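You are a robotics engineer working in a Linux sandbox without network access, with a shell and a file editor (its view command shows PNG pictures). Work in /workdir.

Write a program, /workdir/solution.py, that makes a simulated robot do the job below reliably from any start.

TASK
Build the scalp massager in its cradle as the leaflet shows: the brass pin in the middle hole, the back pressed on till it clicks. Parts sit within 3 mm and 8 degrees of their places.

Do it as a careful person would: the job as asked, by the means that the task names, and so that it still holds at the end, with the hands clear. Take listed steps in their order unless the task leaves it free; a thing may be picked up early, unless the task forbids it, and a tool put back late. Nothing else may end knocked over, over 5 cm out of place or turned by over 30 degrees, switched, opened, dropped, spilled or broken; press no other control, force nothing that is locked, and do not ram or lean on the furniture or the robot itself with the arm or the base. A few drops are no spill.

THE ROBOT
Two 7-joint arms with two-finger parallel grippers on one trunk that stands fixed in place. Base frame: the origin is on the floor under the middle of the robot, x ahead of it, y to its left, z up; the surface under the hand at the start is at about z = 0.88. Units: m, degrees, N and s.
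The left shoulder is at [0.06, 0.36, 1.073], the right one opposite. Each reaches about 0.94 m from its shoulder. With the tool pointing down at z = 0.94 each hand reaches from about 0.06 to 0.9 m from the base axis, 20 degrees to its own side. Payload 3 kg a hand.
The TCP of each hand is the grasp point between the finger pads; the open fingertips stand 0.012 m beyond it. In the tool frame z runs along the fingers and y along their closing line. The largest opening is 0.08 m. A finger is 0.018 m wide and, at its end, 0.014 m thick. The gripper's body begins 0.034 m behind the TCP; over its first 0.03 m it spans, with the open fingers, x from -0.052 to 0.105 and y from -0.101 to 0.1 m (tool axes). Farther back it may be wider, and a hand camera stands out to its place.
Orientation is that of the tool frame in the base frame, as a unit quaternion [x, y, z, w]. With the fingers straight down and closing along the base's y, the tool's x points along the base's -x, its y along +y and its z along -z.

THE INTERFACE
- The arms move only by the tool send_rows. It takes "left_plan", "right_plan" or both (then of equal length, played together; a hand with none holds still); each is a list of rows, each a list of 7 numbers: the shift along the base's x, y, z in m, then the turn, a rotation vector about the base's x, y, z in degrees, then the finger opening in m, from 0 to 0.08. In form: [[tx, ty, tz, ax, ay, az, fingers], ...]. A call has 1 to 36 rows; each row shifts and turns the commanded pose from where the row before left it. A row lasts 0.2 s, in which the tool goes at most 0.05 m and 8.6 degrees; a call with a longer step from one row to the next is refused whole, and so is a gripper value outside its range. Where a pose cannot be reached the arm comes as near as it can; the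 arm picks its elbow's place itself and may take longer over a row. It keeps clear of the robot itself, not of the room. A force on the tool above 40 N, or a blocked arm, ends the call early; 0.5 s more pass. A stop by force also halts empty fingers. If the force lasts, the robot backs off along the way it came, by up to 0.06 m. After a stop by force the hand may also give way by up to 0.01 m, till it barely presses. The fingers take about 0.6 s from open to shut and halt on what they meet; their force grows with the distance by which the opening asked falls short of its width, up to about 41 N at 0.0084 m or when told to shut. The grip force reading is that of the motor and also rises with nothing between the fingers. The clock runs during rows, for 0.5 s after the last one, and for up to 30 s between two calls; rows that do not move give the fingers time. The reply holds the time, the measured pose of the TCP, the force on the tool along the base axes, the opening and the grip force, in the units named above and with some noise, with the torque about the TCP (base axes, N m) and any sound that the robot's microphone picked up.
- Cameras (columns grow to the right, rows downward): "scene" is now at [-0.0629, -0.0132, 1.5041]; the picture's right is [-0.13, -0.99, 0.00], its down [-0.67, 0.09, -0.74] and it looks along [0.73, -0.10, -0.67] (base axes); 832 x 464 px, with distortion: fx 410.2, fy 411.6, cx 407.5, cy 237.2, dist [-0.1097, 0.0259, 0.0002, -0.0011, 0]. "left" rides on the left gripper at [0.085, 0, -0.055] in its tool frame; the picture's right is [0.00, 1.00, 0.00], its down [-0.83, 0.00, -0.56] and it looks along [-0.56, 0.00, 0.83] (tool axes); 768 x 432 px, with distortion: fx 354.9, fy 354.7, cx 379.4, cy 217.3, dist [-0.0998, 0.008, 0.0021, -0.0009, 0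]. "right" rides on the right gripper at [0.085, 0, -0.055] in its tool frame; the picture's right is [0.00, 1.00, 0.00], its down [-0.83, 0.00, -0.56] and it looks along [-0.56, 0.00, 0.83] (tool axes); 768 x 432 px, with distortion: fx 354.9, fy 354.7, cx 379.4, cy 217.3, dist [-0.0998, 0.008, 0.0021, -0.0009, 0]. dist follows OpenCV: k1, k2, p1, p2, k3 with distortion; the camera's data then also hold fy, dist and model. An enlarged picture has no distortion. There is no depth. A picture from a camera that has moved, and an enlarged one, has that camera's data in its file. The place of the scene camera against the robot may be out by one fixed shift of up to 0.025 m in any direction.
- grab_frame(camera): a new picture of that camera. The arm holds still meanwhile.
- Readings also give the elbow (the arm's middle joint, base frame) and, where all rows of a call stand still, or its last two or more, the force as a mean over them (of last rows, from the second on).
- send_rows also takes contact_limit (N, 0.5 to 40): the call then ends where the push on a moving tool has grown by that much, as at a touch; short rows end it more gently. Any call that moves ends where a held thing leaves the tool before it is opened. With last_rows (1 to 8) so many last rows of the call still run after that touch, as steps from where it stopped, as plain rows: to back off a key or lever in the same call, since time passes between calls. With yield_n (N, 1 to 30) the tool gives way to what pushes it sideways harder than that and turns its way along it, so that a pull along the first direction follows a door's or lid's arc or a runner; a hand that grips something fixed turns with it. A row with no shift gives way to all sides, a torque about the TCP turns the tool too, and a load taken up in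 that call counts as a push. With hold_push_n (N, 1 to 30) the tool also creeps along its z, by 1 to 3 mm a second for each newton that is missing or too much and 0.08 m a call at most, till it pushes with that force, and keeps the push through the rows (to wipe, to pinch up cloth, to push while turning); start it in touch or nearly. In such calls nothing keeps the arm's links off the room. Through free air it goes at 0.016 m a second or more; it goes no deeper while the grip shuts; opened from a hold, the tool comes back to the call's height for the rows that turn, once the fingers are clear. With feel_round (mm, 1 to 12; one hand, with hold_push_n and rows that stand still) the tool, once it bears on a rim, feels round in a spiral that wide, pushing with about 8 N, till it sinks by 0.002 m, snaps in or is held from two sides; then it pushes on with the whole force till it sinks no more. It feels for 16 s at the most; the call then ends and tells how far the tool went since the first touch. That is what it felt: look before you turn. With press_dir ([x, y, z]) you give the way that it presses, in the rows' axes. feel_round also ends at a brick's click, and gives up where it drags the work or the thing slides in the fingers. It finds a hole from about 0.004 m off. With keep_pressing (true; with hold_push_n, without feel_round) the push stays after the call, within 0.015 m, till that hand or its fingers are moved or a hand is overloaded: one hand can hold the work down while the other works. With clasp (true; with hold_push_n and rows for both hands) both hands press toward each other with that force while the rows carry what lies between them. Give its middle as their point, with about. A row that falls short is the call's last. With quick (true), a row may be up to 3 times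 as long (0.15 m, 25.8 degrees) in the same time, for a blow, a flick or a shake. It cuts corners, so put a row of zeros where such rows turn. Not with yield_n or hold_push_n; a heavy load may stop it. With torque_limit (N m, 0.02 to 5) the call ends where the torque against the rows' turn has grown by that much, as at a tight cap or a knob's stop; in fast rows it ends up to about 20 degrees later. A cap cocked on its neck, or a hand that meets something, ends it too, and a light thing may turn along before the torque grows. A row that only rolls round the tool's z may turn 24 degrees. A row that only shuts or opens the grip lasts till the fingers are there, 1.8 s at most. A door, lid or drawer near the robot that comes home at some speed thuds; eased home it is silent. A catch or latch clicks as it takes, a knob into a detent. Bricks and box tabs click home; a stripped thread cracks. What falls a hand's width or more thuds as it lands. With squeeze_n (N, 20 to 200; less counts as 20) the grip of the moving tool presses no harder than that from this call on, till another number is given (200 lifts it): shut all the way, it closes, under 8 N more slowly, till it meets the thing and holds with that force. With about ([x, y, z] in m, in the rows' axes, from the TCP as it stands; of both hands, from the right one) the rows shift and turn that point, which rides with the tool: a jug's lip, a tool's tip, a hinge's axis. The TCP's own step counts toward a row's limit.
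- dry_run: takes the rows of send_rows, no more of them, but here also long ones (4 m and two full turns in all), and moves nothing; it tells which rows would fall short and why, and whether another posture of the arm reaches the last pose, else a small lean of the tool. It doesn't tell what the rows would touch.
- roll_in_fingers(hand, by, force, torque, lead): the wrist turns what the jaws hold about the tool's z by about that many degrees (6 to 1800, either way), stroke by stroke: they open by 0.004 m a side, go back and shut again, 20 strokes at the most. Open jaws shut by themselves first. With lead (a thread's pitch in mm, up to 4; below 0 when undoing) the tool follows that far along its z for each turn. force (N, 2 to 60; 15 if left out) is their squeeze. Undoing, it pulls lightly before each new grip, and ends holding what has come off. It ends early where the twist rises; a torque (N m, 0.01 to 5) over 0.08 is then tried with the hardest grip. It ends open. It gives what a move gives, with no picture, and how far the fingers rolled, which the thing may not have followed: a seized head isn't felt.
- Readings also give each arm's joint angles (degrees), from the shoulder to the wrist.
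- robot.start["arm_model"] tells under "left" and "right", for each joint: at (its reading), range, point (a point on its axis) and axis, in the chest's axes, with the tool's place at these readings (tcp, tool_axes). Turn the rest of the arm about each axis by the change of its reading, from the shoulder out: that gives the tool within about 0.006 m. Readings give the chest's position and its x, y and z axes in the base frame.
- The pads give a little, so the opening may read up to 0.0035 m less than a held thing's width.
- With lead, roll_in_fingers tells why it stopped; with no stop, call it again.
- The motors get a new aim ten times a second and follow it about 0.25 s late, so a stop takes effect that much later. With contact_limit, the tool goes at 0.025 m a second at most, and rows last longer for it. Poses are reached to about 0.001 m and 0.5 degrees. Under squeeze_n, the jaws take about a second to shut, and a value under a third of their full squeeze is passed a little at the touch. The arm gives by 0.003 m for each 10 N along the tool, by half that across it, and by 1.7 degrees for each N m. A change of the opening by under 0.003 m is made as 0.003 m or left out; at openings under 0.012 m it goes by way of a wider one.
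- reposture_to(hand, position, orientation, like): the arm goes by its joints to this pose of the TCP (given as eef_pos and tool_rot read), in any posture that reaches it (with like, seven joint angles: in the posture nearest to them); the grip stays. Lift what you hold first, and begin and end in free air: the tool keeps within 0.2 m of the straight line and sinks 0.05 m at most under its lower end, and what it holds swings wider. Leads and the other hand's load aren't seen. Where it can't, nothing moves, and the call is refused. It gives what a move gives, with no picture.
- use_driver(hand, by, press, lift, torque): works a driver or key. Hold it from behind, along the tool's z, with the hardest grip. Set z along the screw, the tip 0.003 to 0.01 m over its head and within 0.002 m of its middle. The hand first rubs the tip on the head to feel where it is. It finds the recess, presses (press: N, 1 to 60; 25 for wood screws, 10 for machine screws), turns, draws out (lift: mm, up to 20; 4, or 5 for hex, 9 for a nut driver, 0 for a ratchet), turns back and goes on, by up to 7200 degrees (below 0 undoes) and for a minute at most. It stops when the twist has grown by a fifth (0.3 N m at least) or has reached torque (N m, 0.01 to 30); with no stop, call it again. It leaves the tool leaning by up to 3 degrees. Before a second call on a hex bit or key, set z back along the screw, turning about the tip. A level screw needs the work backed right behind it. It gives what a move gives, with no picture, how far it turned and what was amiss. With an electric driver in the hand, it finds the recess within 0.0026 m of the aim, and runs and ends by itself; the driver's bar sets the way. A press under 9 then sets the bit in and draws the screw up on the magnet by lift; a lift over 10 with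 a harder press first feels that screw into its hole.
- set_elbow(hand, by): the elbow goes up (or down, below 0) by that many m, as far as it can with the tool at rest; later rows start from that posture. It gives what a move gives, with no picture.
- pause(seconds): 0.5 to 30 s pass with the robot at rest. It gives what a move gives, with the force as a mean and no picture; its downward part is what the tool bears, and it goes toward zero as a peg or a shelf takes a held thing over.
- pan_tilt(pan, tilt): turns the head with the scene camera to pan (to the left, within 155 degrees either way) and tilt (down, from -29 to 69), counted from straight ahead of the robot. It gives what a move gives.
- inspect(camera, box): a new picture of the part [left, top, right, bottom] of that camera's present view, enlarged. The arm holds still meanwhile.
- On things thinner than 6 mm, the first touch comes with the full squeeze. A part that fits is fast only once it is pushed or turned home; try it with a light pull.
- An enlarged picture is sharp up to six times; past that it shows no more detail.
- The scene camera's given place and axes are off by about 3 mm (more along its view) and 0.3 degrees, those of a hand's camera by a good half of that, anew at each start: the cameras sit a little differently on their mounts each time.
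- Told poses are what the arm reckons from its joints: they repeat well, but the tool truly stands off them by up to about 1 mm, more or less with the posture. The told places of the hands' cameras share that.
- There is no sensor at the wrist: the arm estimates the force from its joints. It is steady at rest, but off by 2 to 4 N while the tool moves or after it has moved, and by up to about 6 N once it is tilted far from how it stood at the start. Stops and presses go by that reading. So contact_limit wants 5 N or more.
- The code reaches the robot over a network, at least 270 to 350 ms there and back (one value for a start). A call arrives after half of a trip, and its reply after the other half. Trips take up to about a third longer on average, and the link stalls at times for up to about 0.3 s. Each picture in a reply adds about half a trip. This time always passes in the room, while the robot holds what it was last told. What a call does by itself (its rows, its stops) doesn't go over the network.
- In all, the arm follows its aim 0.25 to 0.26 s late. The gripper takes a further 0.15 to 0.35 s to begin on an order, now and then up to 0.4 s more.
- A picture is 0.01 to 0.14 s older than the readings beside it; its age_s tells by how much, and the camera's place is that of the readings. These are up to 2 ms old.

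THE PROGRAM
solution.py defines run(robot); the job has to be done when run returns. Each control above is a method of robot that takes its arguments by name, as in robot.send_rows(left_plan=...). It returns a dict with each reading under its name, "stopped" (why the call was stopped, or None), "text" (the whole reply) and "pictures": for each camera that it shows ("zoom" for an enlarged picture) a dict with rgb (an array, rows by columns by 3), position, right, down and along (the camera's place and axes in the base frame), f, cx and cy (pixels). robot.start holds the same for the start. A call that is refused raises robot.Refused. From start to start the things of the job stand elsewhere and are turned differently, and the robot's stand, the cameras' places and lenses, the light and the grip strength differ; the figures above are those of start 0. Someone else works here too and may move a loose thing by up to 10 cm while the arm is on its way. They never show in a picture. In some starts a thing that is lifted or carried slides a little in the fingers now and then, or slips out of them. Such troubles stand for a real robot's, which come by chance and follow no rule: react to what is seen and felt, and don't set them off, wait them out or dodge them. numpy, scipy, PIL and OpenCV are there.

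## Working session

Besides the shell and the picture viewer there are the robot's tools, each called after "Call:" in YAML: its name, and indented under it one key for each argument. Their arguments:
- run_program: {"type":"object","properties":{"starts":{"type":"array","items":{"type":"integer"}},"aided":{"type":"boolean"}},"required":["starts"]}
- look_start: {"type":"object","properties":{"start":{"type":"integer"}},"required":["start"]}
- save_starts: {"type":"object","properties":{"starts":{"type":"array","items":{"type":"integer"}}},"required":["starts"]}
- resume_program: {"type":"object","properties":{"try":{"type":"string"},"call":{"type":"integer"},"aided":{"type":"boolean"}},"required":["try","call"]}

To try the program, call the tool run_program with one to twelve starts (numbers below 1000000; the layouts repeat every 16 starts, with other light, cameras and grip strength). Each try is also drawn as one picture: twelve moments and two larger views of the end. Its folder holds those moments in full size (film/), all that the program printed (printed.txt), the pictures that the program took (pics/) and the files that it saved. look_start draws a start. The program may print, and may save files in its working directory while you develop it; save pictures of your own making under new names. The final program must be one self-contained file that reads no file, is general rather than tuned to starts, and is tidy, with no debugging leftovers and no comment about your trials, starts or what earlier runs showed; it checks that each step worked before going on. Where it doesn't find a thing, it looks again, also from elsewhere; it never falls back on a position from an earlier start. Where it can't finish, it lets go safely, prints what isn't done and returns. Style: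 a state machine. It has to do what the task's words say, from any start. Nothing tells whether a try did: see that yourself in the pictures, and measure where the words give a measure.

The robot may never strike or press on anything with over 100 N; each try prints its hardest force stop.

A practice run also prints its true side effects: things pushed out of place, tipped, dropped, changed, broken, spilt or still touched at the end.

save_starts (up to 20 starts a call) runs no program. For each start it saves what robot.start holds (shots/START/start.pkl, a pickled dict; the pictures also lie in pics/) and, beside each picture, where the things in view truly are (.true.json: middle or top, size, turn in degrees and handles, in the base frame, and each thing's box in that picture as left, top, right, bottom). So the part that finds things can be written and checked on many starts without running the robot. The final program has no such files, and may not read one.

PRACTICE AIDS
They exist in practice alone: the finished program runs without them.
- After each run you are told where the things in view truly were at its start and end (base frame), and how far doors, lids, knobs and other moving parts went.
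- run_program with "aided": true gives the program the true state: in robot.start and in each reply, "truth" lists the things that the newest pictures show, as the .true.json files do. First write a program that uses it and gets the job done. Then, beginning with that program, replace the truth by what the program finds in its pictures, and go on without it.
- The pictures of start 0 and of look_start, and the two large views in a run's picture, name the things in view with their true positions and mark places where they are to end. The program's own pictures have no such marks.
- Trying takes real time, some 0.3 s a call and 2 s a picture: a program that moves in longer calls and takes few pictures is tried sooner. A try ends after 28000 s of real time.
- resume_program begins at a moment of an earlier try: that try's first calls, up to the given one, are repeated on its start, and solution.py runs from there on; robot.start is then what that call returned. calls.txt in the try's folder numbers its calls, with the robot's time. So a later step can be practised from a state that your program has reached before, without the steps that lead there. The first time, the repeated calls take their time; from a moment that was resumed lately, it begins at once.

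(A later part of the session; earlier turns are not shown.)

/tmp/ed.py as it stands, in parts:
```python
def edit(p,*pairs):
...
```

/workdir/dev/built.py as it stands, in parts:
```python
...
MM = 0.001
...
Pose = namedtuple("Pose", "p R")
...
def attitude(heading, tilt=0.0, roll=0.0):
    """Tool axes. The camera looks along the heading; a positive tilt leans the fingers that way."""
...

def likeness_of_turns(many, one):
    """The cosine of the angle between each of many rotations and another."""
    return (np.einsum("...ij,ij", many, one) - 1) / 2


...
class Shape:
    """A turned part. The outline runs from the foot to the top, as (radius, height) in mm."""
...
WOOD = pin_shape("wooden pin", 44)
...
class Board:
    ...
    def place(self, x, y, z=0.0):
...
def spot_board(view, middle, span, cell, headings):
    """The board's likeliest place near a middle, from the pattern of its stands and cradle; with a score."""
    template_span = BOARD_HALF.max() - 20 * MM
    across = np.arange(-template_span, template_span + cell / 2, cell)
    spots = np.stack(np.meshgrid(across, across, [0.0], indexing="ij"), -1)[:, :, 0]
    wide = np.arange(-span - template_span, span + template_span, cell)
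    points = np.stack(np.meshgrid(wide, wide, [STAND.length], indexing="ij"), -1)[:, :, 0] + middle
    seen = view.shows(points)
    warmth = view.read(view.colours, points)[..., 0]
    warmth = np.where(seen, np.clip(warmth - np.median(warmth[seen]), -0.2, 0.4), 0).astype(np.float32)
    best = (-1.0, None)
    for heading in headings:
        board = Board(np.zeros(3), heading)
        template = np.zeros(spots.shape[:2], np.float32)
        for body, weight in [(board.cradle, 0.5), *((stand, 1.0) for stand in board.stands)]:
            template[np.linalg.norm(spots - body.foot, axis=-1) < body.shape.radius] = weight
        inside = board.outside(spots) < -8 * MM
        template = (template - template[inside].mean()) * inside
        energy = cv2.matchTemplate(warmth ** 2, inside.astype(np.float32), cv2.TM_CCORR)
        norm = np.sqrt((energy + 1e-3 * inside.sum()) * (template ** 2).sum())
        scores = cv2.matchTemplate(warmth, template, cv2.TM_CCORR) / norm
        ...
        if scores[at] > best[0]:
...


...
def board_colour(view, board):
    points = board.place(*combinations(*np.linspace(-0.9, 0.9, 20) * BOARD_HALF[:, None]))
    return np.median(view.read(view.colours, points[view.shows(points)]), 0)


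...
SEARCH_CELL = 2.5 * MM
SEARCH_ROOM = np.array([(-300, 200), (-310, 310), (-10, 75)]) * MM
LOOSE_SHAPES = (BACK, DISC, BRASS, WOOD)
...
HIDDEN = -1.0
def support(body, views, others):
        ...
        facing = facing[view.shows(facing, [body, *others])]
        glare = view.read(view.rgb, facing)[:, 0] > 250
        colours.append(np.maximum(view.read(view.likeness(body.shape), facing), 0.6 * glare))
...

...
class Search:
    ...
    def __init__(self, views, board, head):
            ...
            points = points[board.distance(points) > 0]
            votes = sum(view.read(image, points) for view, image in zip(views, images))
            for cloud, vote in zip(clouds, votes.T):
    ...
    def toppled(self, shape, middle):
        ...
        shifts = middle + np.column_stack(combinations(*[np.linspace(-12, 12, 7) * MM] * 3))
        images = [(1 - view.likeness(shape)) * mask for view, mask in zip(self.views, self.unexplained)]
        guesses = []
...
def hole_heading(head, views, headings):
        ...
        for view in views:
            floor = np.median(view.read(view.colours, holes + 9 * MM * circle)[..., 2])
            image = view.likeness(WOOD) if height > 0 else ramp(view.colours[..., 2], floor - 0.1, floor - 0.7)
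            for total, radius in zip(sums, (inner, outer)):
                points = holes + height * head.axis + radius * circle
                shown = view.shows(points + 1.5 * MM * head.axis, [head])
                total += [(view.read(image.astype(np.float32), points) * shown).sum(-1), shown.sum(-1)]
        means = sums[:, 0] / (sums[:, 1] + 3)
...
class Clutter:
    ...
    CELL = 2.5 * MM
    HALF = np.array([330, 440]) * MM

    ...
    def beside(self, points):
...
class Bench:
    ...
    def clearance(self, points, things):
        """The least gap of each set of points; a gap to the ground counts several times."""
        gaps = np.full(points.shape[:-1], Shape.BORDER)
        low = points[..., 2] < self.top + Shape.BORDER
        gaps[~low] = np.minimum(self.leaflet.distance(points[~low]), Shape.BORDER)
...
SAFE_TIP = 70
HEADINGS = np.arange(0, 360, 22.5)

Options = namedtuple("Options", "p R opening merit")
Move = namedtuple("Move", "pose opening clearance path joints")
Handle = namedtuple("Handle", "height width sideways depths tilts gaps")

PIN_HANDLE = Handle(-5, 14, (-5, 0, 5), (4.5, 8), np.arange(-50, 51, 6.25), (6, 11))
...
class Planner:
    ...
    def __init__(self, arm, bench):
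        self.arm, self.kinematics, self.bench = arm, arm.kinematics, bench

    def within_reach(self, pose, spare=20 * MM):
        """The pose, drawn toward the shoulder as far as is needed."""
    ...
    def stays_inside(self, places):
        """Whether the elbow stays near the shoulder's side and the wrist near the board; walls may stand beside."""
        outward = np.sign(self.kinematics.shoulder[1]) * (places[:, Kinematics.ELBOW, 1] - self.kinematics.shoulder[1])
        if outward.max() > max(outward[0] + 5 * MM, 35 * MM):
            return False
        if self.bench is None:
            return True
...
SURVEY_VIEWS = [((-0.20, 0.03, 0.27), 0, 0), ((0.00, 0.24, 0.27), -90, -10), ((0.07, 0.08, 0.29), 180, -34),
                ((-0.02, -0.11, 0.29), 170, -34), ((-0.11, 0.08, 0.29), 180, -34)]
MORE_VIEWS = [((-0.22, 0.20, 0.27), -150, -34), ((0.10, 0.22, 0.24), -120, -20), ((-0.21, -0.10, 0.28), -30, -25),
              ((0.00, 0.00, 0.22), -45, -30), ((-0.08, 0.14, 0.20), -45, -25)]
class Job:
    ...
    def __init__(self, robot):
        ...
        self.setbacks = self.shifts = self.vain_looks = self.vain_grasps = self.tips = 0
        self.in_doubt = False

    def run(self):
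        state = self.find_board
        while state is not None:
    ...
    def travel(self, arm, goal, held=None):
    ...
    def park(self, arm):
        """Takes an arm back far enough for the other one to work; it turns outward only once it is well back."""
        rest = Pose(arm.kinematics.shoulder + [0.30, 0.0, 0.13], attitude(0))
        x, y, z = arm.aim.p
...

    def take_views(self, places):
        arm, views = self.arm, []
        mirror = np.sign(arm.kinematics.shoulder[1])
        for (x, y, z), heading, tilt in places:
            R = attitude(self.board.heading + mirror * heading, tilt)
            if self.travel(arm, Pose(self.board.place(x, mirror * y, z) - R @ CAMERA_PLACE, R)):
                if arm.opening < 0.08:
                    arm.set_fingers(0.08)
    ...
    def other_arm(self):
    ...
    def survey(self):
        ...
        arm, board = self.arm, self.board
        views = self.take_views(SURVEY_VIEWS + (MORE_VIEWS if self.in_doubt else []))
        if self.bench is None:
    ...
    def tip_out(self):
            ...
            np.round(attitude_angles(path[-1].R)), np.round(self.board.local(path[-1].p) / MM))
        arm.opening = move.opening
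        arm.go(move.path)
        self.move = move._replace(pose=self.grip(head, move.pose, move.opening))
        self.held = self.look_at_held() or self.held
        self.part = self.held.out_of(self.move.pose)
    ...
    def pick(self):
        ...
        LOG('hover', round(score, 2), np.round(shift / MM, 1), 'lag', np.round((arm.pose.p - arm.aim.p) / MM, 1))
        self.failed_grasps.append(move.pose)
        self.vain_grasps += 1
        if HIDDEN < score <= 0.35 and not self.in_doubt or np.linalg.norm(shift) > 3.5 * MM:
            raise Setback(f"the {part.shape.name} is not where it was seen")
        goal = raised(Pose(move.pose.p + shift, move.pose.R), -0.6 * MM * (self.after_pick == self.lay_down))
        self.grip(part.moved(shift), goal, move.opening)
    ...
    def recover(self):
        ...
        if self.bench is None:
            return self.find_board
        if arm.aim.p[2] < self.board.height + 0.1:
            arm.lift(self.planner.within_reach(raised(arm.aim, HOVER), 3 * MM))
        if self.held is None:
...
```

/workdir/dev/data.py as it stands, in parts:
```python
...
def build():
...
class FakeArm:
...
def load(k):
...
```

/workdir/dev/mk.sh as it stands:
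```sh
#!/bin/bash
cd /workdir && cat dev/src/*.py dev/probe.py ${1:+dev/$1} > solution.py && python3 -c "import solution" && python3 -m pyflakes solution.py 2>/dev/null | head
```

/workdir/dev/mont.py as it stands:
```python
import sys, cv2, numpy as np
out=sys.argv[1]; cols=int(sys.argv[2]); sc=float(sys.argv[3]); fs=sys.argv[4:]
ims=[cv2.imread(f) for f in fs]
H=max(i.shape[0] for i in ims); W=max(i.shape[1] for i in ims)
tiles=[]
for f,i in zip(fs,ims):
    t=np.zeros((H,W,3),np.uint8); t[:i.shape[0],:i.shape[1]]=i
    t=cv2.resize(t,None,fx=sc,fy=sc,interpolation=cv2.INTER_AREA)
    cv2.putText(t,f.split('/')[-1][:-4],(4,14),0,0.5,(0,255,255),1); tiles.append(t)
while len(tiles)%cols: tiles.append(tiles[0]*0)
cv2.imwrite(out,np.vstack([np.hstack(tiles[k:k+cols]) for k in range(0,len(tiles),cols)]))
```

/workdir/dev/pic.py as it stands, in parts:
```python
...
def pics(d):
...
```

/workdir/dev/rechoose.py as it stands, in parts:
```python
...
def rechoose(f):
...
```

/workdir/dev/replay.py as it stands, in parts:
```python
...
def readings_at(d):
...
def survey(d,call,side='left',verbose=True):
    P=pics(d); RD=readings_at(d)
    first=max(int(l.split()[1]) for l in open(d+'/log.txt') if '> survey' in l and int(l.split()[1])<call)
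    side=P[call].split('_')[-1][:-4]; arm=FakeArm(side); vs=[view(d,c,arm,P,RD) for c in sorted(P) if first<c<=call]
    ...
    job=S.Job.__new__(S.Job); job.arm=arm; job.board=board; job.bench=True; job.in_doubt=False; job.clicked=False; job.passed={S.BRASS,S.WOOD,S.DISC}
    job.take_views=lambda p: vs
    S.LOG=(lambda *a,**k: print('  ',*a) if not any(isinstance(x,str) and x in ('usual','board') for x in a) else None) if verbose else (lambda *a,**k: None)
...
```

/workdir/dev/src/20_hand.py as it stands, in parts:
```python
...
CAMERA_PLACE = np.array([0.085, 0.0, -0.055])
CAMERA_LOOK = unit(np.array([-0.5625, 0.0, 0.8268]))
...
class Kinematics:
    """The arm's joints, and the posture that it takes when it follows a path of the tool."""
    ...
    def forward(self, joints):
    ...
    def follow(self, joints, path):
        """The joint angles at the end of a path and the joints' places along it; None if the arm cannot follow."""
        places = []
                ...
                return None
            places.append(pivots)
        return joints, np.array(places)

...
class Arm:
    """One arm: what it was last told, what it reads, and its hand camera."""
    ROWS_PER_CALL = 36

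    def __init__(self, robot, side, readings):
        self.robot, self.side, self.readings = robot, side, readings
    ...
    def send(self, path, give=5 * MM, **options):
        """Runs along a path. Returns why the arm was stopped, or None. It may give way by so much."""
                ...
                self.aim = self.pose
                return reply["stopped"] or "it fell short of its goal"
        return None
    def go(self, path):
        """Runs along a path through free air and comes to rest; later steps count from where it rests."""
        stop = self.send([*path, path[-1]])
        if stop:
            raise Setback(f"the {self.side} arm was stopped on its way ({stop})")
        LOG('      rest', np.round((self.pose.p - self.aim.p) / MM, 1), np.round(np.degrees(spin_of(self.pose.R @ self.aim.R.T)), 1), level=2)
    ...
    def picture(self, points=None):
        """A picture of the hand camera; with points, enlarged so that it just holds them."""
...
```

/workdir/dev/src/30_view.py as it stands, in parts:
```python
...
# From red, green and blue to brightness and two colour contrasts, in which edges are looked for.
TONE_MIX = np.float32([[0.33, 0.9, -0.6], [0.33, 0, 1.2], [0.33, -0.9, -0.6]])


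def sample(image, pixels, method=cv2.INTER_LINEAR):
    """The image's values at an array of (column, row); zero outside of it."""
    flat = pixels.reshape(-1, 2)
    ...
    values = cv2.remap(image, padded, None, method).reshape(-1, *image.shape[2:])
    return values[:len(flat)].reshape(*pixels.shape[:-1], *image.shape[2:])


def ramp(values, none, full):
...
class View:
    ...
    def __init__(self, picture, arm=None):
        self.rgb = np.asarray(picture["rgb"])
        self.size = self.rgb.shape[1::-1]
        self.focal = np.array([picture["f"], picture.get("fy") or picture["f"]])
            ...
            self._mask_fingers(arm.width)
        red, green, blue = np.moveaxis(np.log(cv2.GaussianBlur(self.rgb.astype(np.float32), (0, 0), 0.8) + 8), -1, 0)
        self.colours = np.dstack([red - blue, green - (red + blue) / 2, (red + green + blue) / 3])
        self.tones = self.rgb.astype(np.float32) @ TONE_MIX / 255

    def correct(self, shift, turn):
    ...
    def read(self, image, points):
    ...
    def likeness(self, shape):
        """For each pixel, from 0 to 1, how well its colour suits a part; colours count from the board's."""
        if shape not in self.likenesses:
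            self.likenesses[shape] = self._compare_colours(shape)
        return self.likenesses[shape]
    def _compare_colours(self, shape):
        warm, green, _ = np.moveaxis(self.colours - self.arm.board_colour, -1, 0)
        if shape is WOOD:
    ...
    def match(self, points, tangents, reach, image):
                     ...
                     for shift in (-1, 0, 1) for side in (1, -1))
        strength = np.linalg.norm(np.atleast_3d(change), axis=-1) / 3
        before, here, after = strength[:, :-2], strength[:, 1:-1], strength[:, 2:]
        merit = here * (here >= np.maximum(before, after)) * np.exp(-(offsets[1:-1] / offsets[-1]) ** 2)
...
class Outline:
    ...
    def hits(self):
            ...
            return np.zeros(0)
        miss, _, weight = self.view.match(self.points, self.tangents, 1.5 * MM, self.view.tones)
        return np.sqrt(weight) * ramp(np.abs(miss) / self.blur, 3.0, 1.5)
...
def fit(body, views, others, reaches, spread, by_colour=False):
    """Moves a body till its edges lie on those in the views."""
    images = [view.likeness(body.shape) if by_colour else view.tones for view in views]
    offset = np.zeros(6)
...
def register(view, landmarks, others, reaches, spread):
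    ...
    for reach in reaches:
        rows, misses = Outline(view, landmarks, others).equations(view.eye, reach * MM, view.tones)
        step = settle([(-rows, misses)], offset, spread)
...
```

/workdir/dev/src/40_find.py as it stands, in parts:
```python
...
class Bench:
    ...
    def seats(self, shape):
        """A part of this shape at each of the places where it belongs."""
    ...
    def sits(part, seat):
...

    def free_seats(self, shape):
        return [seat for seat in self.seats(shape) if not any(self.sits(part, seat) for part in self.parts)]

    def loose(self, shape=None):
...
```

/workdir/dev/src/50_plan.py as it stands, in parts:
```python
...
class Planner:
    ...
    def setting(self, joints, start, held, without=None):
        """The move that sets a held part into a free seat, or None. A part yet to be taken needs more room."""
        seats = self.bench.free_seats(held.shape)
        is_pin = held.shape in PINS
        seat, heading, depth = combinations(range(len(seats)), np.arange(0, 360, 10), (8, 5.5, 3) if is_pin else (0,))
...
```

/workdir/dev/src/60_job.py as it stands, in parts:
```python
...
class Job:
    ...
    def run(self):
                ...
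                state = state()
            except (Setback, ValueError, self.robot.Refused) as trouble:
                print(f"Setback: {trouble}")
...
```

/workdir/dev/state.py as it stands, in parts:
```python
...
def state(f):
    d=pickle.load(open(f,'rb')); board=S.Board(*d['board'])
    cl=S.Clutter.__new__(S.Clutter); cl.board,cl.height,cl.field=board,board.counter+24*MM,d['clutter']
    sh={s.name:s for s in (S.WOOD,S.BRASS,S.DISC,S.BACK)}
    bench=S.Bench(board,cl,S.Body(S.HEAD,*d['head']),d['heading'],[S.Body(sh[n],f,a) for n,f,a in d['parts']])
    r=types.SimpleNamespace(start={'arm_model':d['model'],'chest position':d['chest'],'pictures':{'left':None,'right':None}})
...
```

View /workdir/runs/026_start333/film.png

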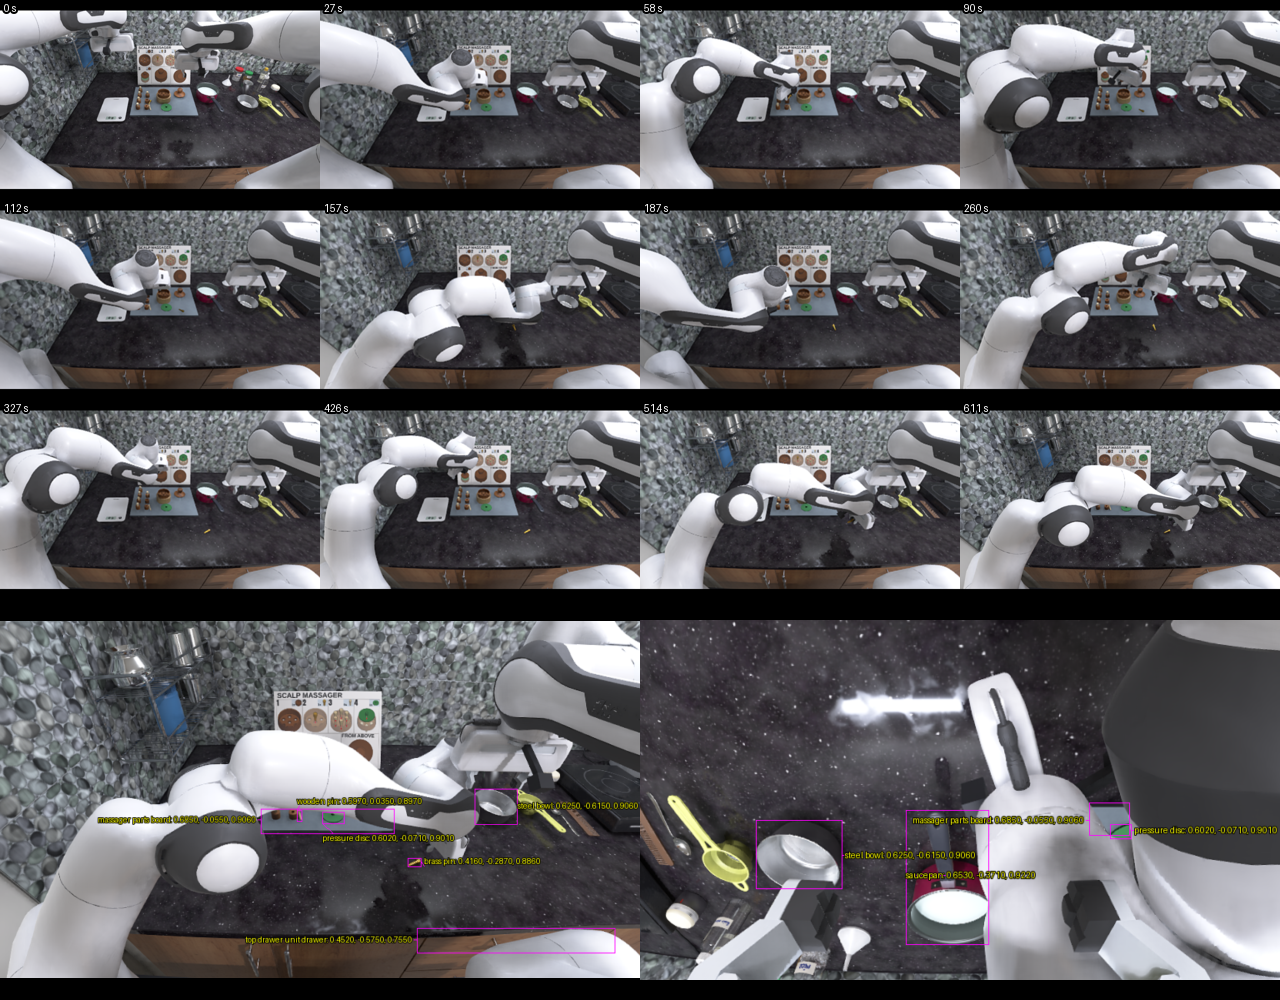

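```bash
cd /workdir/dev && python3 mont.py m0.png 2 0.75 $(python3 pic.py ../runs/026_start333 41 53 67 87 91 93); python3 - <<'EOF'
from pic import pics
import json
P=pics('../runs/026_start333')
for c in (41,93): p=json.load(open(P[c][:-3]+'json')); print(c,p['position'],p['along'])
EOF
```

```text
41 [0.5658, -0.1665, 1.0541] [0.2067, 0.2112, -0.9554]
93 [0.4596, -0.1349, 1.0138] [-0.0259, -0.3812, -0.9241]
```

View /workdir/dev/m0.png

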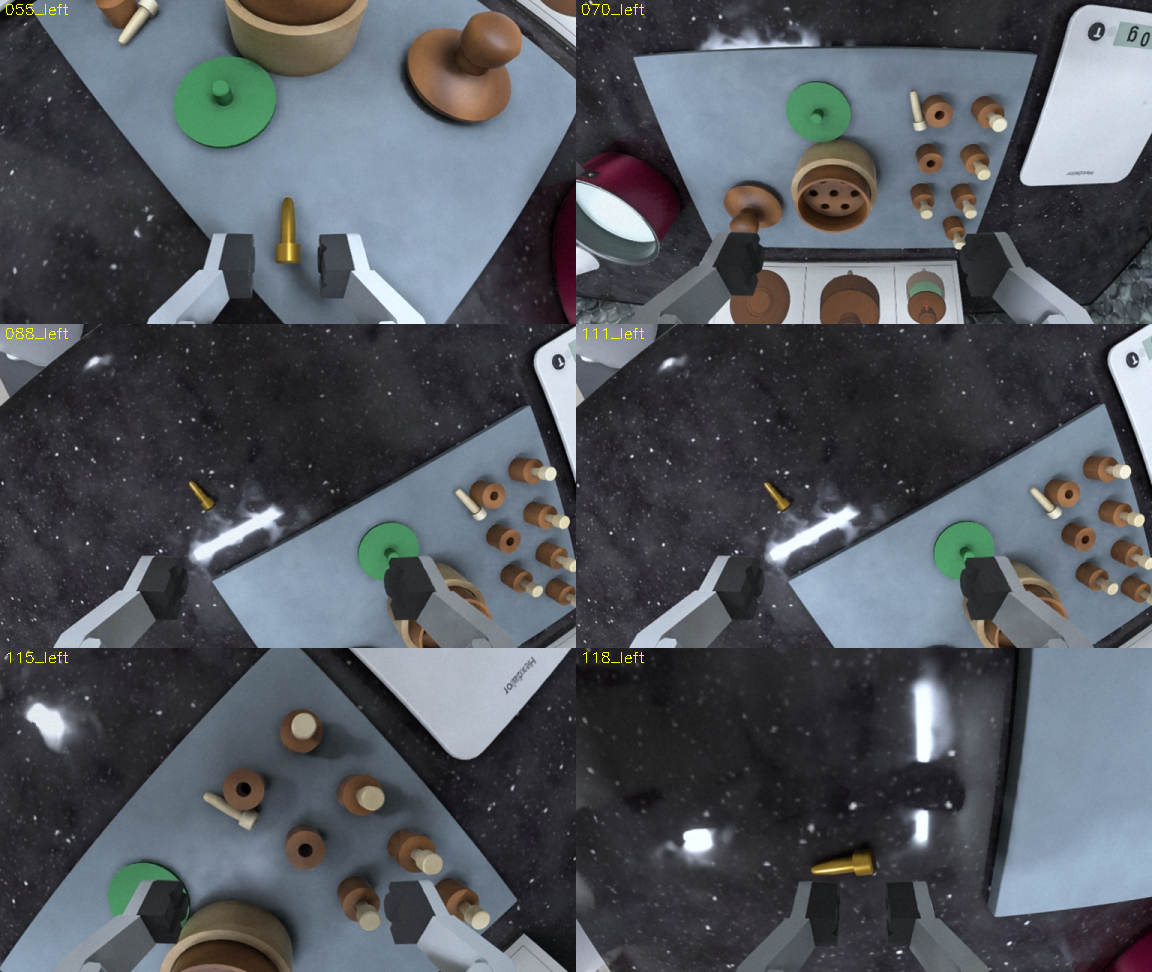

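```bash
cd /workdir/dev && cat > hook_tmp.py <<'EOF'


def run(robot):
    print(robot.start['text'][:1800])
    for name,rows in (('up',[[0,0,0.03,0,0,0,0.08]]),('left',[[0,0.03,0,0,0,0,0.08]]),('right',[[0,-0.03,0,0,0,0,0.08]]),('down',[[0,0,-0.02,0,0,0,0.08]])):
        print(name,robot.dry_run(left_plan=rows)['text'][:400])
EOF
./mk.sh hook_tmp.py
```

```text
(no output)
```

Call:
resume_program:
  try: "026_start333"
  call: 121

```text
start 333: the program ran to its end; ended at 382 s after 4 calls; force stops 0; side effects: none; picture: runs/027_start333/film.png
truly, at the start (base frame, m): brass pin middle [0.647, 0.038, 0.898], turned 71.0 degrees; wooden pin middle [0.595, 0.11, 0.914], turned -90.0 degrees; wooden pin middle [0.597, 0.035, 0.897], turned 106.0 degrees; wooden pin middle [0.655, 0.11, 0.914], turned -90.0 degrees; wooden pin middle [0.715, 0.11, 0.914], turned -90.0 degrees; wooden pin middle [0.715, 0.055, 0.914], turned -90.0 degrees; wooden pin middle [0.775, 0.11, 0.914], turned -90.0 degrees; pressure disc middle [0.602, -0.071, 0.901], turned -16.0 degrees; massager back middle [0.738, -0.172, 0.919], turned -156.0 degrees; jar lid middle [0.755, 0.438, 1.252], turned -90.0 degrees; plastic jar middle [0.755, 0.438, 1.188], turned -90.0 degrees; massager head middle [0.685, -0.055, 0.939], turned -90.0 degrees; saucepan middle [0.653, -0.371, 0.922], turned -175.0 degrees; massager parts board middle [0.685, -0.055, 0.906], turned -90.0 degrees; kitchen scale middle [0.59, 0.265, 0.889], turned -88.0 degrees; kitchen scale tare button middle [0.506, 0.207, 0.899], slid to -0.0 (shut 0.0, open 0.002)
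truly, at the end (base frame, m): brass pin middle [0.416, -0.287, 0.886], turned 64.0 degrees; wooden pin middle [0.595, 0.11, 0.914], turned -90.0 degrees; wooden pin middle [0.597, 0.035, 0.897], turned 106.0 degrees; wooden pin middle [0.655, 0.11, 0.914], turned -90.0 degrees; wooden pin middle [0.715, 0.11, 0.914], turned -90.0 degrees; wooden pin middle [0.715, 0.055, 0.914], turned -90.0 degrees; wooden pin middle [0.775, 0.11, 0.914], turned -90.0 degrees; pressure disc middle [0.602, -0.071, 0.901], turned -16.0 degrees; massager back middle [0.738, -0.172, 0.919], turned -156.0 degrees; saucepan middle [0.653, -0.371, 0.922], turned -175.0 degrees; massager head middle [0.685, -0.055, 0.939], turned -90.0 degrees; top drawer unit drawer middle [0.452, -0.575, 0.755], slid to 0.0 (shut 0.0, open 0.475); massager parts board middle [0.685, -0.055, 0.906], turned -90.0 degrees; steel bowl middle [0.625, -0.615, 0.906], turned -90.0 degrees
truly, parts that move: kitchen scale tare button slides from 0 (shut) to 2 (open) mm: -0 at the start, -0 to -0 on the way, -0 at the end; top drawer unit drawer slides from 0 (shut) to 475 (open) mm: 0 at the start, 0 to 0 on the way, 0 at the end
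t: 380.2
left_eef_pos: [0.4217, -0.2966, 0.9854]
left_tool_rot: [0.574, 0.819, 0.002, -0.003]
left_ft_force: [-0.8, 0.2, -0.8]
left_wrist_torque: [0.06, -0.12, -0.16]
left_grip_width: 0.0229
left_finger_force: 0.1
left_joint angles: [52.2, 43.3, 13.8, 67.8, -10.1, 70.4, -4.3]
left_elbow: [0.2129, 0.131, 1.248]
left hand out of reach, approached as far as the arm can: row 16 (row 16: the arm would meet the other arm; short by 0.004 m and 0.0 degrees)
right_eef_pos: [0.3601, -0.3599, 1.2022]
right_tool_rot: [0.0, 1.0, 0.0, 0.0]
right_ft_force: [-0.2, 0.0, -1.8]
right_wrist_torque: [0.11, 0.11, -0.13]
right_grip_width: 0.08
right_finger_force: 0.1
right_joint angles: [7.6, -47.5, -5.0, 140.4, -3.7, 87.0, 4.4]
right_elbow: [-0.1148, -0.3901, 1.3471]
left joints allow a turn about the tool's z of: [220.0, -10.0]
chest position: [0.0003, 0.0, 1.0728]
chest axes: [[1.0, -0.0001, 0.0], [0.0001, 1.0, -0.0002], [0.0, 0.0002, 1.0]]
head pan, tilt: [0.1, 40.2]
up left hand would fall short: row 1 (row 1: the arm would meet the other arm; short by 0.03 m and 0.0 degrees; no clear posture reaches the last pose from here; it does with the tool turned by [-14.0, 6.0, 0.0] degrees about the base axes)
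left every row is in reach
right left hand would fall short: row 1 (row 1: the arm would meet the other arm; short by 0.03 m and 0.0 degrees; no clear posture reaches the last pose from here; it does with the tool turned by [-14.0, 6.0, 0.0] degrees about the base axes)
down every row is in reach
```

```bash
cd /workdir/dev && ./mk.sh && cat > t19.py <<'EOF'
from replay import *
def chain(k,j):
    tool,piv,_=k.forward(np.radians(j)); return np.vstack([np.linspace(a,b,12) for a,b in ((piv[3],piv[5]),(piv[5],piv[6]),(piv[6],tool.p))])
K={s:FakeArm(s).kinematics if hasattr(FakeArm(s),'kinematics') else None for s in('left','right')}
b,arms=state(sorted(glob.glob('../runs/016_start14/state*.pkl'))[0]); K={s:arms[s].kinematics for s in arms}
from scipy.spatial.distance import cdist
def gap(l,r): return cdist(chain(K['left'],l),chain(K['right'],r)).min()
print('blocked',gap([52.2,43.3,13.8,67.8,-10.1,70.4,-4.3],[7.6,-47.5,-5.0,140.4,-3.7,87.0,4.4])*1000)
print(K['right'].forward(np.radians([7.6,-47.5,-5.0,140.4,-3.7,87.0,4.4]))[1]*1000)
for d in sorted(glob.glob('../runs/01[6-9]_start*')):
    try: RD=readings_at(d)
    except Exception: continue
    g=[(gap(r['left_joint angles'],r['right_joint angles']),c) for c,r in RD.items() if 'left_joint angles' in r and 'right_joint angles' in r]
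    if g: print(d[8:],[(round(a*1000),c) for a,c in sorted(g)[:1]],end='; ')
EOF
python3 t19.py
```

```text
blocked 127.2248565599661
[[  60.  -360.1 1072.9]
 [  60.  -360.1 1072.9]
 [-171.  -391.  1286.4]
 [-114.9 -390.7 1346.9]
 [ 272.1 -366.2 1409.1]
 [ 272.1 -366.2 1409.1]
 [ 359.9 -359.4 1302.1]]
016_start10 [(365, 155)]; 016_start11 [(286, 228)]; 016_start13 [(194, 48)]; 016_start14 [(324, 150)]; 016_start15 [(322, 159)]; 016_start7 [(290, 153)]; 016_start8 [(288, 319)]; 016_start9 [(335, 138)]; 017_start112 [(222, 142)]; 017_start113 [(293, 229)]; 017_start114 [(356, 184)]; 017_start115 [(317, 46)]; 017_start116 [(345, 16)]; 017_start117 [(281, 217)]; 017_start118 [(306, 223)]; 017_start119 [(251, 106)]; 017_start120 [(287, 147)]; 017_start125 [(224, 68)]; 018_start0 [(258, 471)]; 018_start12 [(326, 56)]; 018_start13 [(257, 227)]; 018_start14 [(324, 231)]; 018_start15 [(324, 181)]; 018_start2 [(357, 57)]; 019_start0 [(260, 56)]; 019_start12 [(308, 211)]; 019_start14 [(325, 178)]; 019_start2 [(355, 124)]; 
```

```bash
cd /workdir/dev && cp -r src src_026 && cp built.py built_old.py && python3 - <<'EOF'
from ed import *
# memory
edit('30_view.py',
'''[0.33, -0.9, -0.6]])
''','''[0.33, -0.9, -0.6]])
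''',
'''    """The image's values at an array of (column, row); zero outside of it."""''',
'''    """The image's values at an array of (column, row); zero outside of it. Bytes are read as 0 to 1."""''',
'''    return values[:len(flat)].reshape(*pixels.shape[:-1], *image.shape[2:])
''','''    values = values[:len(flat)].reshape(*pixels.shape[:-1], *image.shape[2:])
    return values / np.float32(255) if image.dtype == np.uint8 else values
''',
'''        self.rgb = np.asarray(picture["rgb"])
''','''        self.rgb = np.ascontiguousarray(picture["rgb"], np.uint8)
''',
'''        red, green, blue = np.moveaxis(np.log(cv2.GaussianBlur(self.rgb.astype(np.float32), (0, 0), 0.8) + 8), -1, 0)
        self.colours = np.dstack([red - blue, green - (red + blue) / 2, (red + green + blue) / 3])
        self.tones = self.rgb.astype(np.float32) @ TONE_MIX / 255
''','''
    def colours(self):
        """For each pixel how warm, how green and how bright it is, as logarithms."""
        red, green, blue = np.moveaxis(np.log(cv2.GaussianBlur(self.rgb.astype(np.float32), (0, 0), 0.8) + 8), -1, 0)
        return np.dstack([red - blue, green - (red + blue) / 2, (red + green + blue) / 3])
''',
'''        """For each pixel, from 0 to 1, how well its colour suits a part; colours count from the board's."""''',
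'''        """For each pixel, as a byte, how well its colour suits a part; colours count from the board's."""''',
'''self.likenesses[shape] = self._compare_colours(shape)''','''self.likenesses[shape] = np.rint(255 * self._compare_colours(shape)).astype(np.uint8)''',
'''np.moveaxis(self.colours - self.arm''','''np.moveaxis(self.colours() - self.arm''',
'''        strength = np.linalg.norm(np.atleast_3d(change), axis=-1) / 3
''','''        strength = (np.linalg.norm(change @ TONE_MIX, axis=-1) if image is self.rgb else np.abs(change)) / 3
''',
'''1.5 * MM, self.view.tones)''','''1.5 * MM, self.view.rgb)''',
'''by_colour else view.tones for''','''by_colour else view.rgb for''',
'''reach * MM, view.tones)''','''reach * MM, view.rgb)''')
edit('40_find.py',
'''view.read(view.colours, points)[..., 0]''','''view.read(view.colours(), points)[..., 0]''',
'''view.read(view.colours, points[view''','''view.read(view.colours(), points[view''',
'''[:, 0] > 250''','''[:, 0] > 0.982''',
'''(1 - view.likeness(shape)) * mask''','''(255 - view.likeness(shape)) * mask''',
'''            floor = np.median(view.read(view.colours, holes + 9 * MM * circle)[..., 2])
            image = view.likeness(WOOD) if height > 0 else ramp(view.colours[..., 2], floor - 0.1, floor - 0.7)
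''','''            brightness = view.colours()[..., 2].copy()
            floor = float(np.median(view.read(brightness, holes + 9 * MM * circle)))
            image = view.likeness(WOOD) if height > 0 else ramp(brightness, floor - 0.1, floor - 0.7)
''',
'''view.read(image.astype(np.float32), points)''','''view.read(image, points)''',
'''view.read(view.colours, points)
''','''view.read(view.colours(), points)
''',
'''[(-300, 200), (-310, 310), (-10, 75)]''','''[(-360, 200), (-350, 350), (-10, 75)]''',
'''HALF = np.array([330, 440]) * MM''','''HALF = np.array([400, 440]) * MM''',
'''        gaps = np.full(points.shape[:-1], Shape.BORDER)
''','''        if len(points) > 200:
            return np.concatenate([self.clearance(half, things) for half in np.array_split(points, 2)])
        gaps = np.full(points.shape[:-1], Shape.BORDER)
''')
# the other arm
edit('00_head.py','''def likeness_of_turns(''','''def beads(corners):
    """Points along the chain of lines through some corners; the argument may hold many chains."""
    return np.linspace(corners[..., :-1, :], corners[..., 1:, :], 12, axis=-2).reshape(*corners.shape[:-2], -1, 3)


def likeness_of_turns(''')
edit('20_hand.py',
'''        """The joint angles at the end of a path and the joints' places along it; None if the arm cannot follow."""''',
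'''        """The joint angles at a path's end and the places of joints and tool along it; None if it is out of reach."""''',
'''            places.append(pivots)
''','''            places.append([*pivots, tool.p])
''',
'''    ROWS_PER_CALL = 36
''','''    ROWS_PER_CALL = 36
    SHORT = "it fell short of its goal"
''',
'''reply["stopped"] or "it fell short of its goal"''','''reply["stopped"] or self.SHORT''',
'''        """Runs along a path through free air and comes to rest; later steps count from where it rests."""
        stop = self.send([*path, path[-1]])
        if stop:
''','''        """Runs along a path through free air and comes to rest. Where it cannot get on, it goes back."""
        path = [self.aim, *path]
        stop = self.send([*path[1:], path[-1]])
        if stop == self.SHORT:
            p, R = (np.array(each) for each in zip(*path))
            reached = (np.linalg.norm(p - self.aim.p, axis=1) - 0.2 * likeness_of_turns(R, self.aim.R)).argmin()
            self.send(path[:max(reached, 1)][::-1])
        if stop:
''')
edit('50_plan.py',
'''HEADINGS = np.arange(0, 360, 22.5)
''','''HEADINGS = np.arange(0, 360, 22.5)

# The tool, the wrist and the elbow of an arm that waits, from its shoulder; and the room that the other one leaves it.
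PARKED = np.array([(0.30, 0.0, 0.13), (0.28, 0.0, 0.33), (-0.17, 0.0, 0.28)])
BETWEEN_ARMS = 0.19
''',
'''        """Whether the elbow stays near the shoulder's side and the wrist near the board; walls may stand beside."""
        outward = np.sign(self.kinematics.shoulder[1]) * (places[:, Kinematics.ELBOW, 1] - self.kinematics.shoulder[1])
        if outward.max() > max(outward[0] + 5 * MM, 35 * MM):
            return False
''','''        """Whether the arm keeps clear of the other one, and of the walls that may stand beside the board."""
        shoulder = self.kinematics.shoulder
        outward = np.sign(shoulder[1]) * (places[:, Kinematics.ELBOW, 1] - shoulder[1])
        gaps = self.other_arm.query(beads(places[:, Kinematics.ELBOW:]))[0].min(1)
        if outward.max() > max(outward[0] + 5 * MM, 35 * MM) or gaps.min() < min(gaps[0] - 5 * MM, BETWEEN_ARMS):
            return False
''',
'''        self.arm, self.kinematics, self.bench = arm, arm.kinematics, bench
''','''        self.arm, self.kinematics, self.bench = arm, arm.kinematics, bench
        self.other_arm = cKDTree(beads(PARKED) + self.kinematics.shoulder * [1, -1, 1])
''')
edit('60_job.py',
'''arm.kinematics.shoulder + [0.30, 0.0, 0.13]''','''arm.kinematics.shoulder + PARKED[0]''',
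'''        self.in_doubt = False

    def run''','''        self.in_doubt = False
        self.trouble_spot = None

    def run''',
'''    def take_views(self, places):
        arm, views = self.arm, []
        mirror = np.sign(arm.kinematics.shoulder[1])
        for (x, y, z), heading, tilt in places:
            R = attitude(self.board.heading + mirror * heading, tilt)
            if self.travel(arm, Pose(self.board.place(x, mirror * y, z) - R @ CAMERA_PLACE, R)):
''','''    def take_views(self):
        """Pictures of the board from several sides; in doubt more of them, and some of where the trouble was."""
        arm, views = self.arm, []
        mirror = np.sign(arm.kinematics.shoulder[1])
        cameras = [Pose(self.board.place(x, mirror * y, z), attitude(self.board.heading + mirror * heading, tilt))
                   for (x, y, z), heading, tilt in SURVEY_VIEWS + (MORE_VIEWS if self.in_doubt else [])]
        if self.trouble_spot is not None:
            turns = attitude(mirror * np.array([20, -50, -120, -190]), -14)
            cameras += [Pose(self.trouble_spot - 0.25 * R @ CAMERA_LOOK, R) for R in turns]
        for eye, R in cameras:
            if self.travel(arm, Pose(eye - R @ CAMERA_PLACE, R)):
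''',
'''self.take_views(SURVEY_VIEWS + (MORE_VIEWS if self.in_doubt else []))''','''self.take_views()''',
'''        arm.opening = move.opening
        arm.go(move.path)
        view = arm.picture()
''','''        self.failed_grasps.append(move.pose)
        arm.opening = move.opening
        arm.go(move.path)
        view = arm.picture()
''',
'''        self.failed_grasps.append(move.pose)
        self.vain_grasps += 1
        if HIDDEN < score <= 0.35 and not self.in_doubt or np''','''        self.vain_grasps += 1
        looked_closely = self.trouble_spot is not None and np.linalg.norm(part.middle - self.trouble_spot) < 0.06
        if HIDDEN < score <= 0.35 and not looked_closely or np''',
'''        self.in_doubt = False
        self.vain_looks =''','''        self.in_doubt, self.trouble_spot = False, None
        self.vain_looks =''',
'''            return self.find_board
        if arm.aim.p[2] <''','''            return self.find_board
        self.trouble_spot = np.append(arm.aim.p[:2], self.board.height)
        if arm.aim.p[2] <''')
EOF
sed -i 's/job.take_views=lambda p: vs/job.take_views=lambda *p: vs/' replay.py; ./mk.sh; cat data.py | head -20; python3 t16.py | cut -c1-80
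```

```text
import sys, pickle, glob, types, importlib, json
import numpy as np, cv2
def build():
    src=''.join(open(f).read() for f in sorted(glob.glob('/workdir/dev/src/*.py')))
    open('/workdir/dev/built.py','w').write(src)
    sys.path.insert(0,'/workdir/dev'); return importlib.import_module('built')
S=build()
class FakeArm:
    def __init__(s,side,start=None): s.side=side; s.camera_error=np.zeros((2,3)); s.board_colour=np.zeros(3,np.float32); s.readings={}
    pose=S.Arm.pose; width=S.Arm.width
def load(k):
    f=sorted(glob.glob(f'/workdir/runs/01[01]_start{k}/views.pkl'))[-1]
    start,out,truth=pickle.load(open(f,'rb'))
    arms={s:FakeArm(s) for s in ('left','right')}; V={'left':[],'right':[],'scene':[]}
    for pic,side,rd in out:
        if side=='scene': V['scene'].append(S.View(pic)); continue
        if pic.get('dist') is None: continue
        arms[side].readings=rd; V[side].append(S.View(pic,arms[side]))
    return start,V,truth,arms
SH={'wooden pin':'WOOD','brass pin':'BRASS','pressure disc':'DISC','massager back':'BACK','massager head':'HEAD'}
import 89 MB
survey 10 views 200 MB
take brass pin [-30 110 18] set_in [-176 -0 -0] 25 5.6 [ 4 2] 1s 200 MB
take wooden pin [-90 110 21] set_in [-171 -0 -0] 25 5.4 [ 4 ] 1s 200 MB
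take wooden pin [ 30 165 22] set_in [-160 -0 -1] 25 5.4 [ 1 ] 1s 200 MB
take wooden pin [-30 165 22] set_in [178 -0 -1] 25 5.4 [ -3 ] 1s 200 MB
take wooden pin [ 90 165 22] set_in [174 -7 -0] 25 5.4 [ -3 ] 1s 200 MB
take wooden pin [ 7 88 5] lay_down [92 -0 0] 19 2.4 [ 34 33 ] 1s 200 MB
take wooden pin [-106 -1 6] set_in [-139 -53 -0] 25 5.5 [ 21] 0s 200 MB
take wooden pin [-102 2 6] set_in [-142 -52 0] 25 5.6 [ 37 2] 0s 200 MB
take wooden pin [-46 202 4] lay_down [-113 -0 0] 23 3.4 [ 5 ] 1s 200 MB
take wooden pin [-92 7 5] set_in [-135 -51 0] 25 5.6 [ 19 29] 0s 200 MB
take pressure disc [-108 -138 9] set_in [-50 -0 0] 24 6.0 [3] 0s 200 MB
take back [ 60 -140 26] set_in [-20 20 -0] 52 8.0 [35 49 -1 ] 0s 200 MB
```

```bash
cd /workdir/dev && python3 - <<'EOF'
s=open('state.py').read()
s=s.replace("d['clutter']\n","d['clutter']\n    pad=int(round(2*cl.HALF[0]/cl.CELL)-len(cl.field))//2; cl.field=np.pad(cl.field,((pad,pad),(0,0)),mode='edge')\n")
open('state.py','w').write(s)
s=open('data.py').read()
s=s.replace("def build():\n","def build():\n    import os\n    if os.environ.get('OLD'): sys.path.insert(0,'/workdir/dev'); return importlib.import_module('built_old')\n")
open('data.py','w').write(s)
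EOF
cat > t20.py <<'EOF'
from replay import *
from rechoose import rechoose
out={}
for d in sorted(glob.glob('../runs/017_start*'))+['../runs/019_start0','../runs/019_start12']:
    L=open(d+'/log.txt').read().splitlines()
    calls=[int(l.split()[1]) for l in L if ' board ' in l]
    for c in calls[:1]+calls[2:3]+calls[-2:-1]:
        try:
            t=time.time(); b,vs=survey(d,c,verbose=False); out[d,c]=([(p.shape.name,p.foot,p.top) for p in b.parts],b.heading,b.head.foot,time.time()-t)
        except Exception as e: out[d,c]=repr(e)[:80]
plans={}
for d in sorted(glob.glob('../runs/017_start*')):
    for f in sorted(glob.glob(d+'/state*.pkl')): plans[f]=rechoose(f)
pickle.dump((out,plans),open(sys.argv[1],'wb'))
EOF
python3 -c "import data"; (OLD=1 OMP_NUM_THREADS=1 python3 t20.py old.pkl >/dev/null 2>old.err &) ; OMP_NUM_THREADS=1 timeout 570 python3 t20.py new.pkl > /dev/null 2>new.err; ls *.pkl; tail -n 3 old.err new.err
```

```text
==> old.err <==
    feet = np.array([each.foot for each in seats])[seat]
           ~~~~~~~~~~~~~~~~~~~~~~~~~~~~~~~~~~~~~~~^^^^^^
IndexError: arrays used as indices must be of integer (or boolean) type

==> new.err <==
    feet = np.array([each.foot for each in seats])[seat]
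           ~~~~~~~~~~~~~~~~~~~~~~~~~~~~~~~~~~~~~~~^^^^^^
IndexError: arrays used as indices must be of integer (or boolean) typels: cannot access '*.pkl': No such file or directory
```

```bash
cd /workdir/dev && python3 - <<'EOF'
from ed import *
edit('40_find.py','''    def free_seats(self, shape):
        return [seat for seat in self.seats(shape) if not any(self.sits(part, seat) for part in self.parts)]
''','''    def free_seats(self, shape, without=None):
        return [seat for seat in self.seats(shape)
                if not any(self.sits(part, seat) for part in self.parts if part is not without)]
''')
edit('50_plan.py','''        seats = self.bench.free_seats(held.shape)
''','''        seats = self.bench.free_seats(held.shape, without)
        if not seats:
            return None
''')
edit('60_job.py','''(Setback, ValueError, self.robot.Refused)''','''(Setback, ValueError, IndexError, self.robot.Refused)''')
s=open('t20.py').read()
s=s.replace(": plans[f]=rechoose(f)",":\n        try: plans[f]=rechoose(f)\n        except IndexError: plans[f]='crash 0s'")
open('t20.py','w').write(s)
EOF
python3 -c "import data"; (OLD=1 OMP_NUM_THREADS=1 python3 t20.py old.pkl >/dev/null 2>old.err &) ; OMP_NUM_THREADS=1 timeout 570 python3 t20.py new.pkl > /dev/null 2>new.err; sleep 5; ls *.pkl; tail -n 3 old.err new.err
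```

```text
new.pkl
old.pkl
==> old.err <==

==> new.err <==
```

```bash
cd /workdir/dev && ls && cat t20.py && wc -l src/*.py
```

```text
a.png
b.png
brief.sh
built.py
built_old.py
cam.py
collect.py
data.py
ed.py
elbow.py
final.py
final_v1.py
hook_big.py
hook_drop.py
hook_resume.py
hook_tmp.py
layouts.png
lib0.py
m0.png
m1.png
m2.png
m3.png
mem.py
mk.sh
mont.py
new.err
new.pkl
old.err
old.pkl
pic.py
pins.py
plotlay.py
probe.py
rechoose.py
replay.py
sim.py
src
src_018
src_026
state.py
t1.py
t10.py
t11.py
t12.py
t13.py
t14.py
t15.py
t16.py
t17.py
t18.py
t19.py
t2.py
t20.py
t3.py
t4.py
t5.py
t6.py
t7.py
t8.py
t9.py
t_ik.py
t_prof.py
truth.py
from replay import *
from rechoose import rechoose
out={}
for d in sorted(glob.glob('../runs/017_start*'))+['../runs/019_start0','../runs/019_start12']:
    L=open(d+'/log.txt').read().splitlines()
    calls=[int(l.split()[1]) for l in L if ' board ' in l]
    for c in calls[:1]+calls[2:3]+calls[-2:-1]:
        try:
            t=time.time(); b,vs=survey(d,c,verbose=False); out[d,c]=([(p.shape.name,p.foot,p.top) for p in b.parts],b.heading,b.head.foot,time.time()-t)
        except Exception as e: out[d,c]=repr(e)[:80]
plans={}
for d in sorted(glob.glob('../runs/017_start*')):
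    for f in sorted(glob.glob(d+'/state*.pkl')):
        try: plans[f]=rechoose(f)
        except IndexError: plans[f]='crash 0s'
pickle.dump((out,plans),open(sys.argv[1],'wb'))
   110 src/00_head.py
   226 src/10_shapes.py
   266 src/20_hand.py
   188 src/30_view.py
   356 src/40_find.py
   349 src/50_plan.py
   500 src/60_job.py
  1995 total
```

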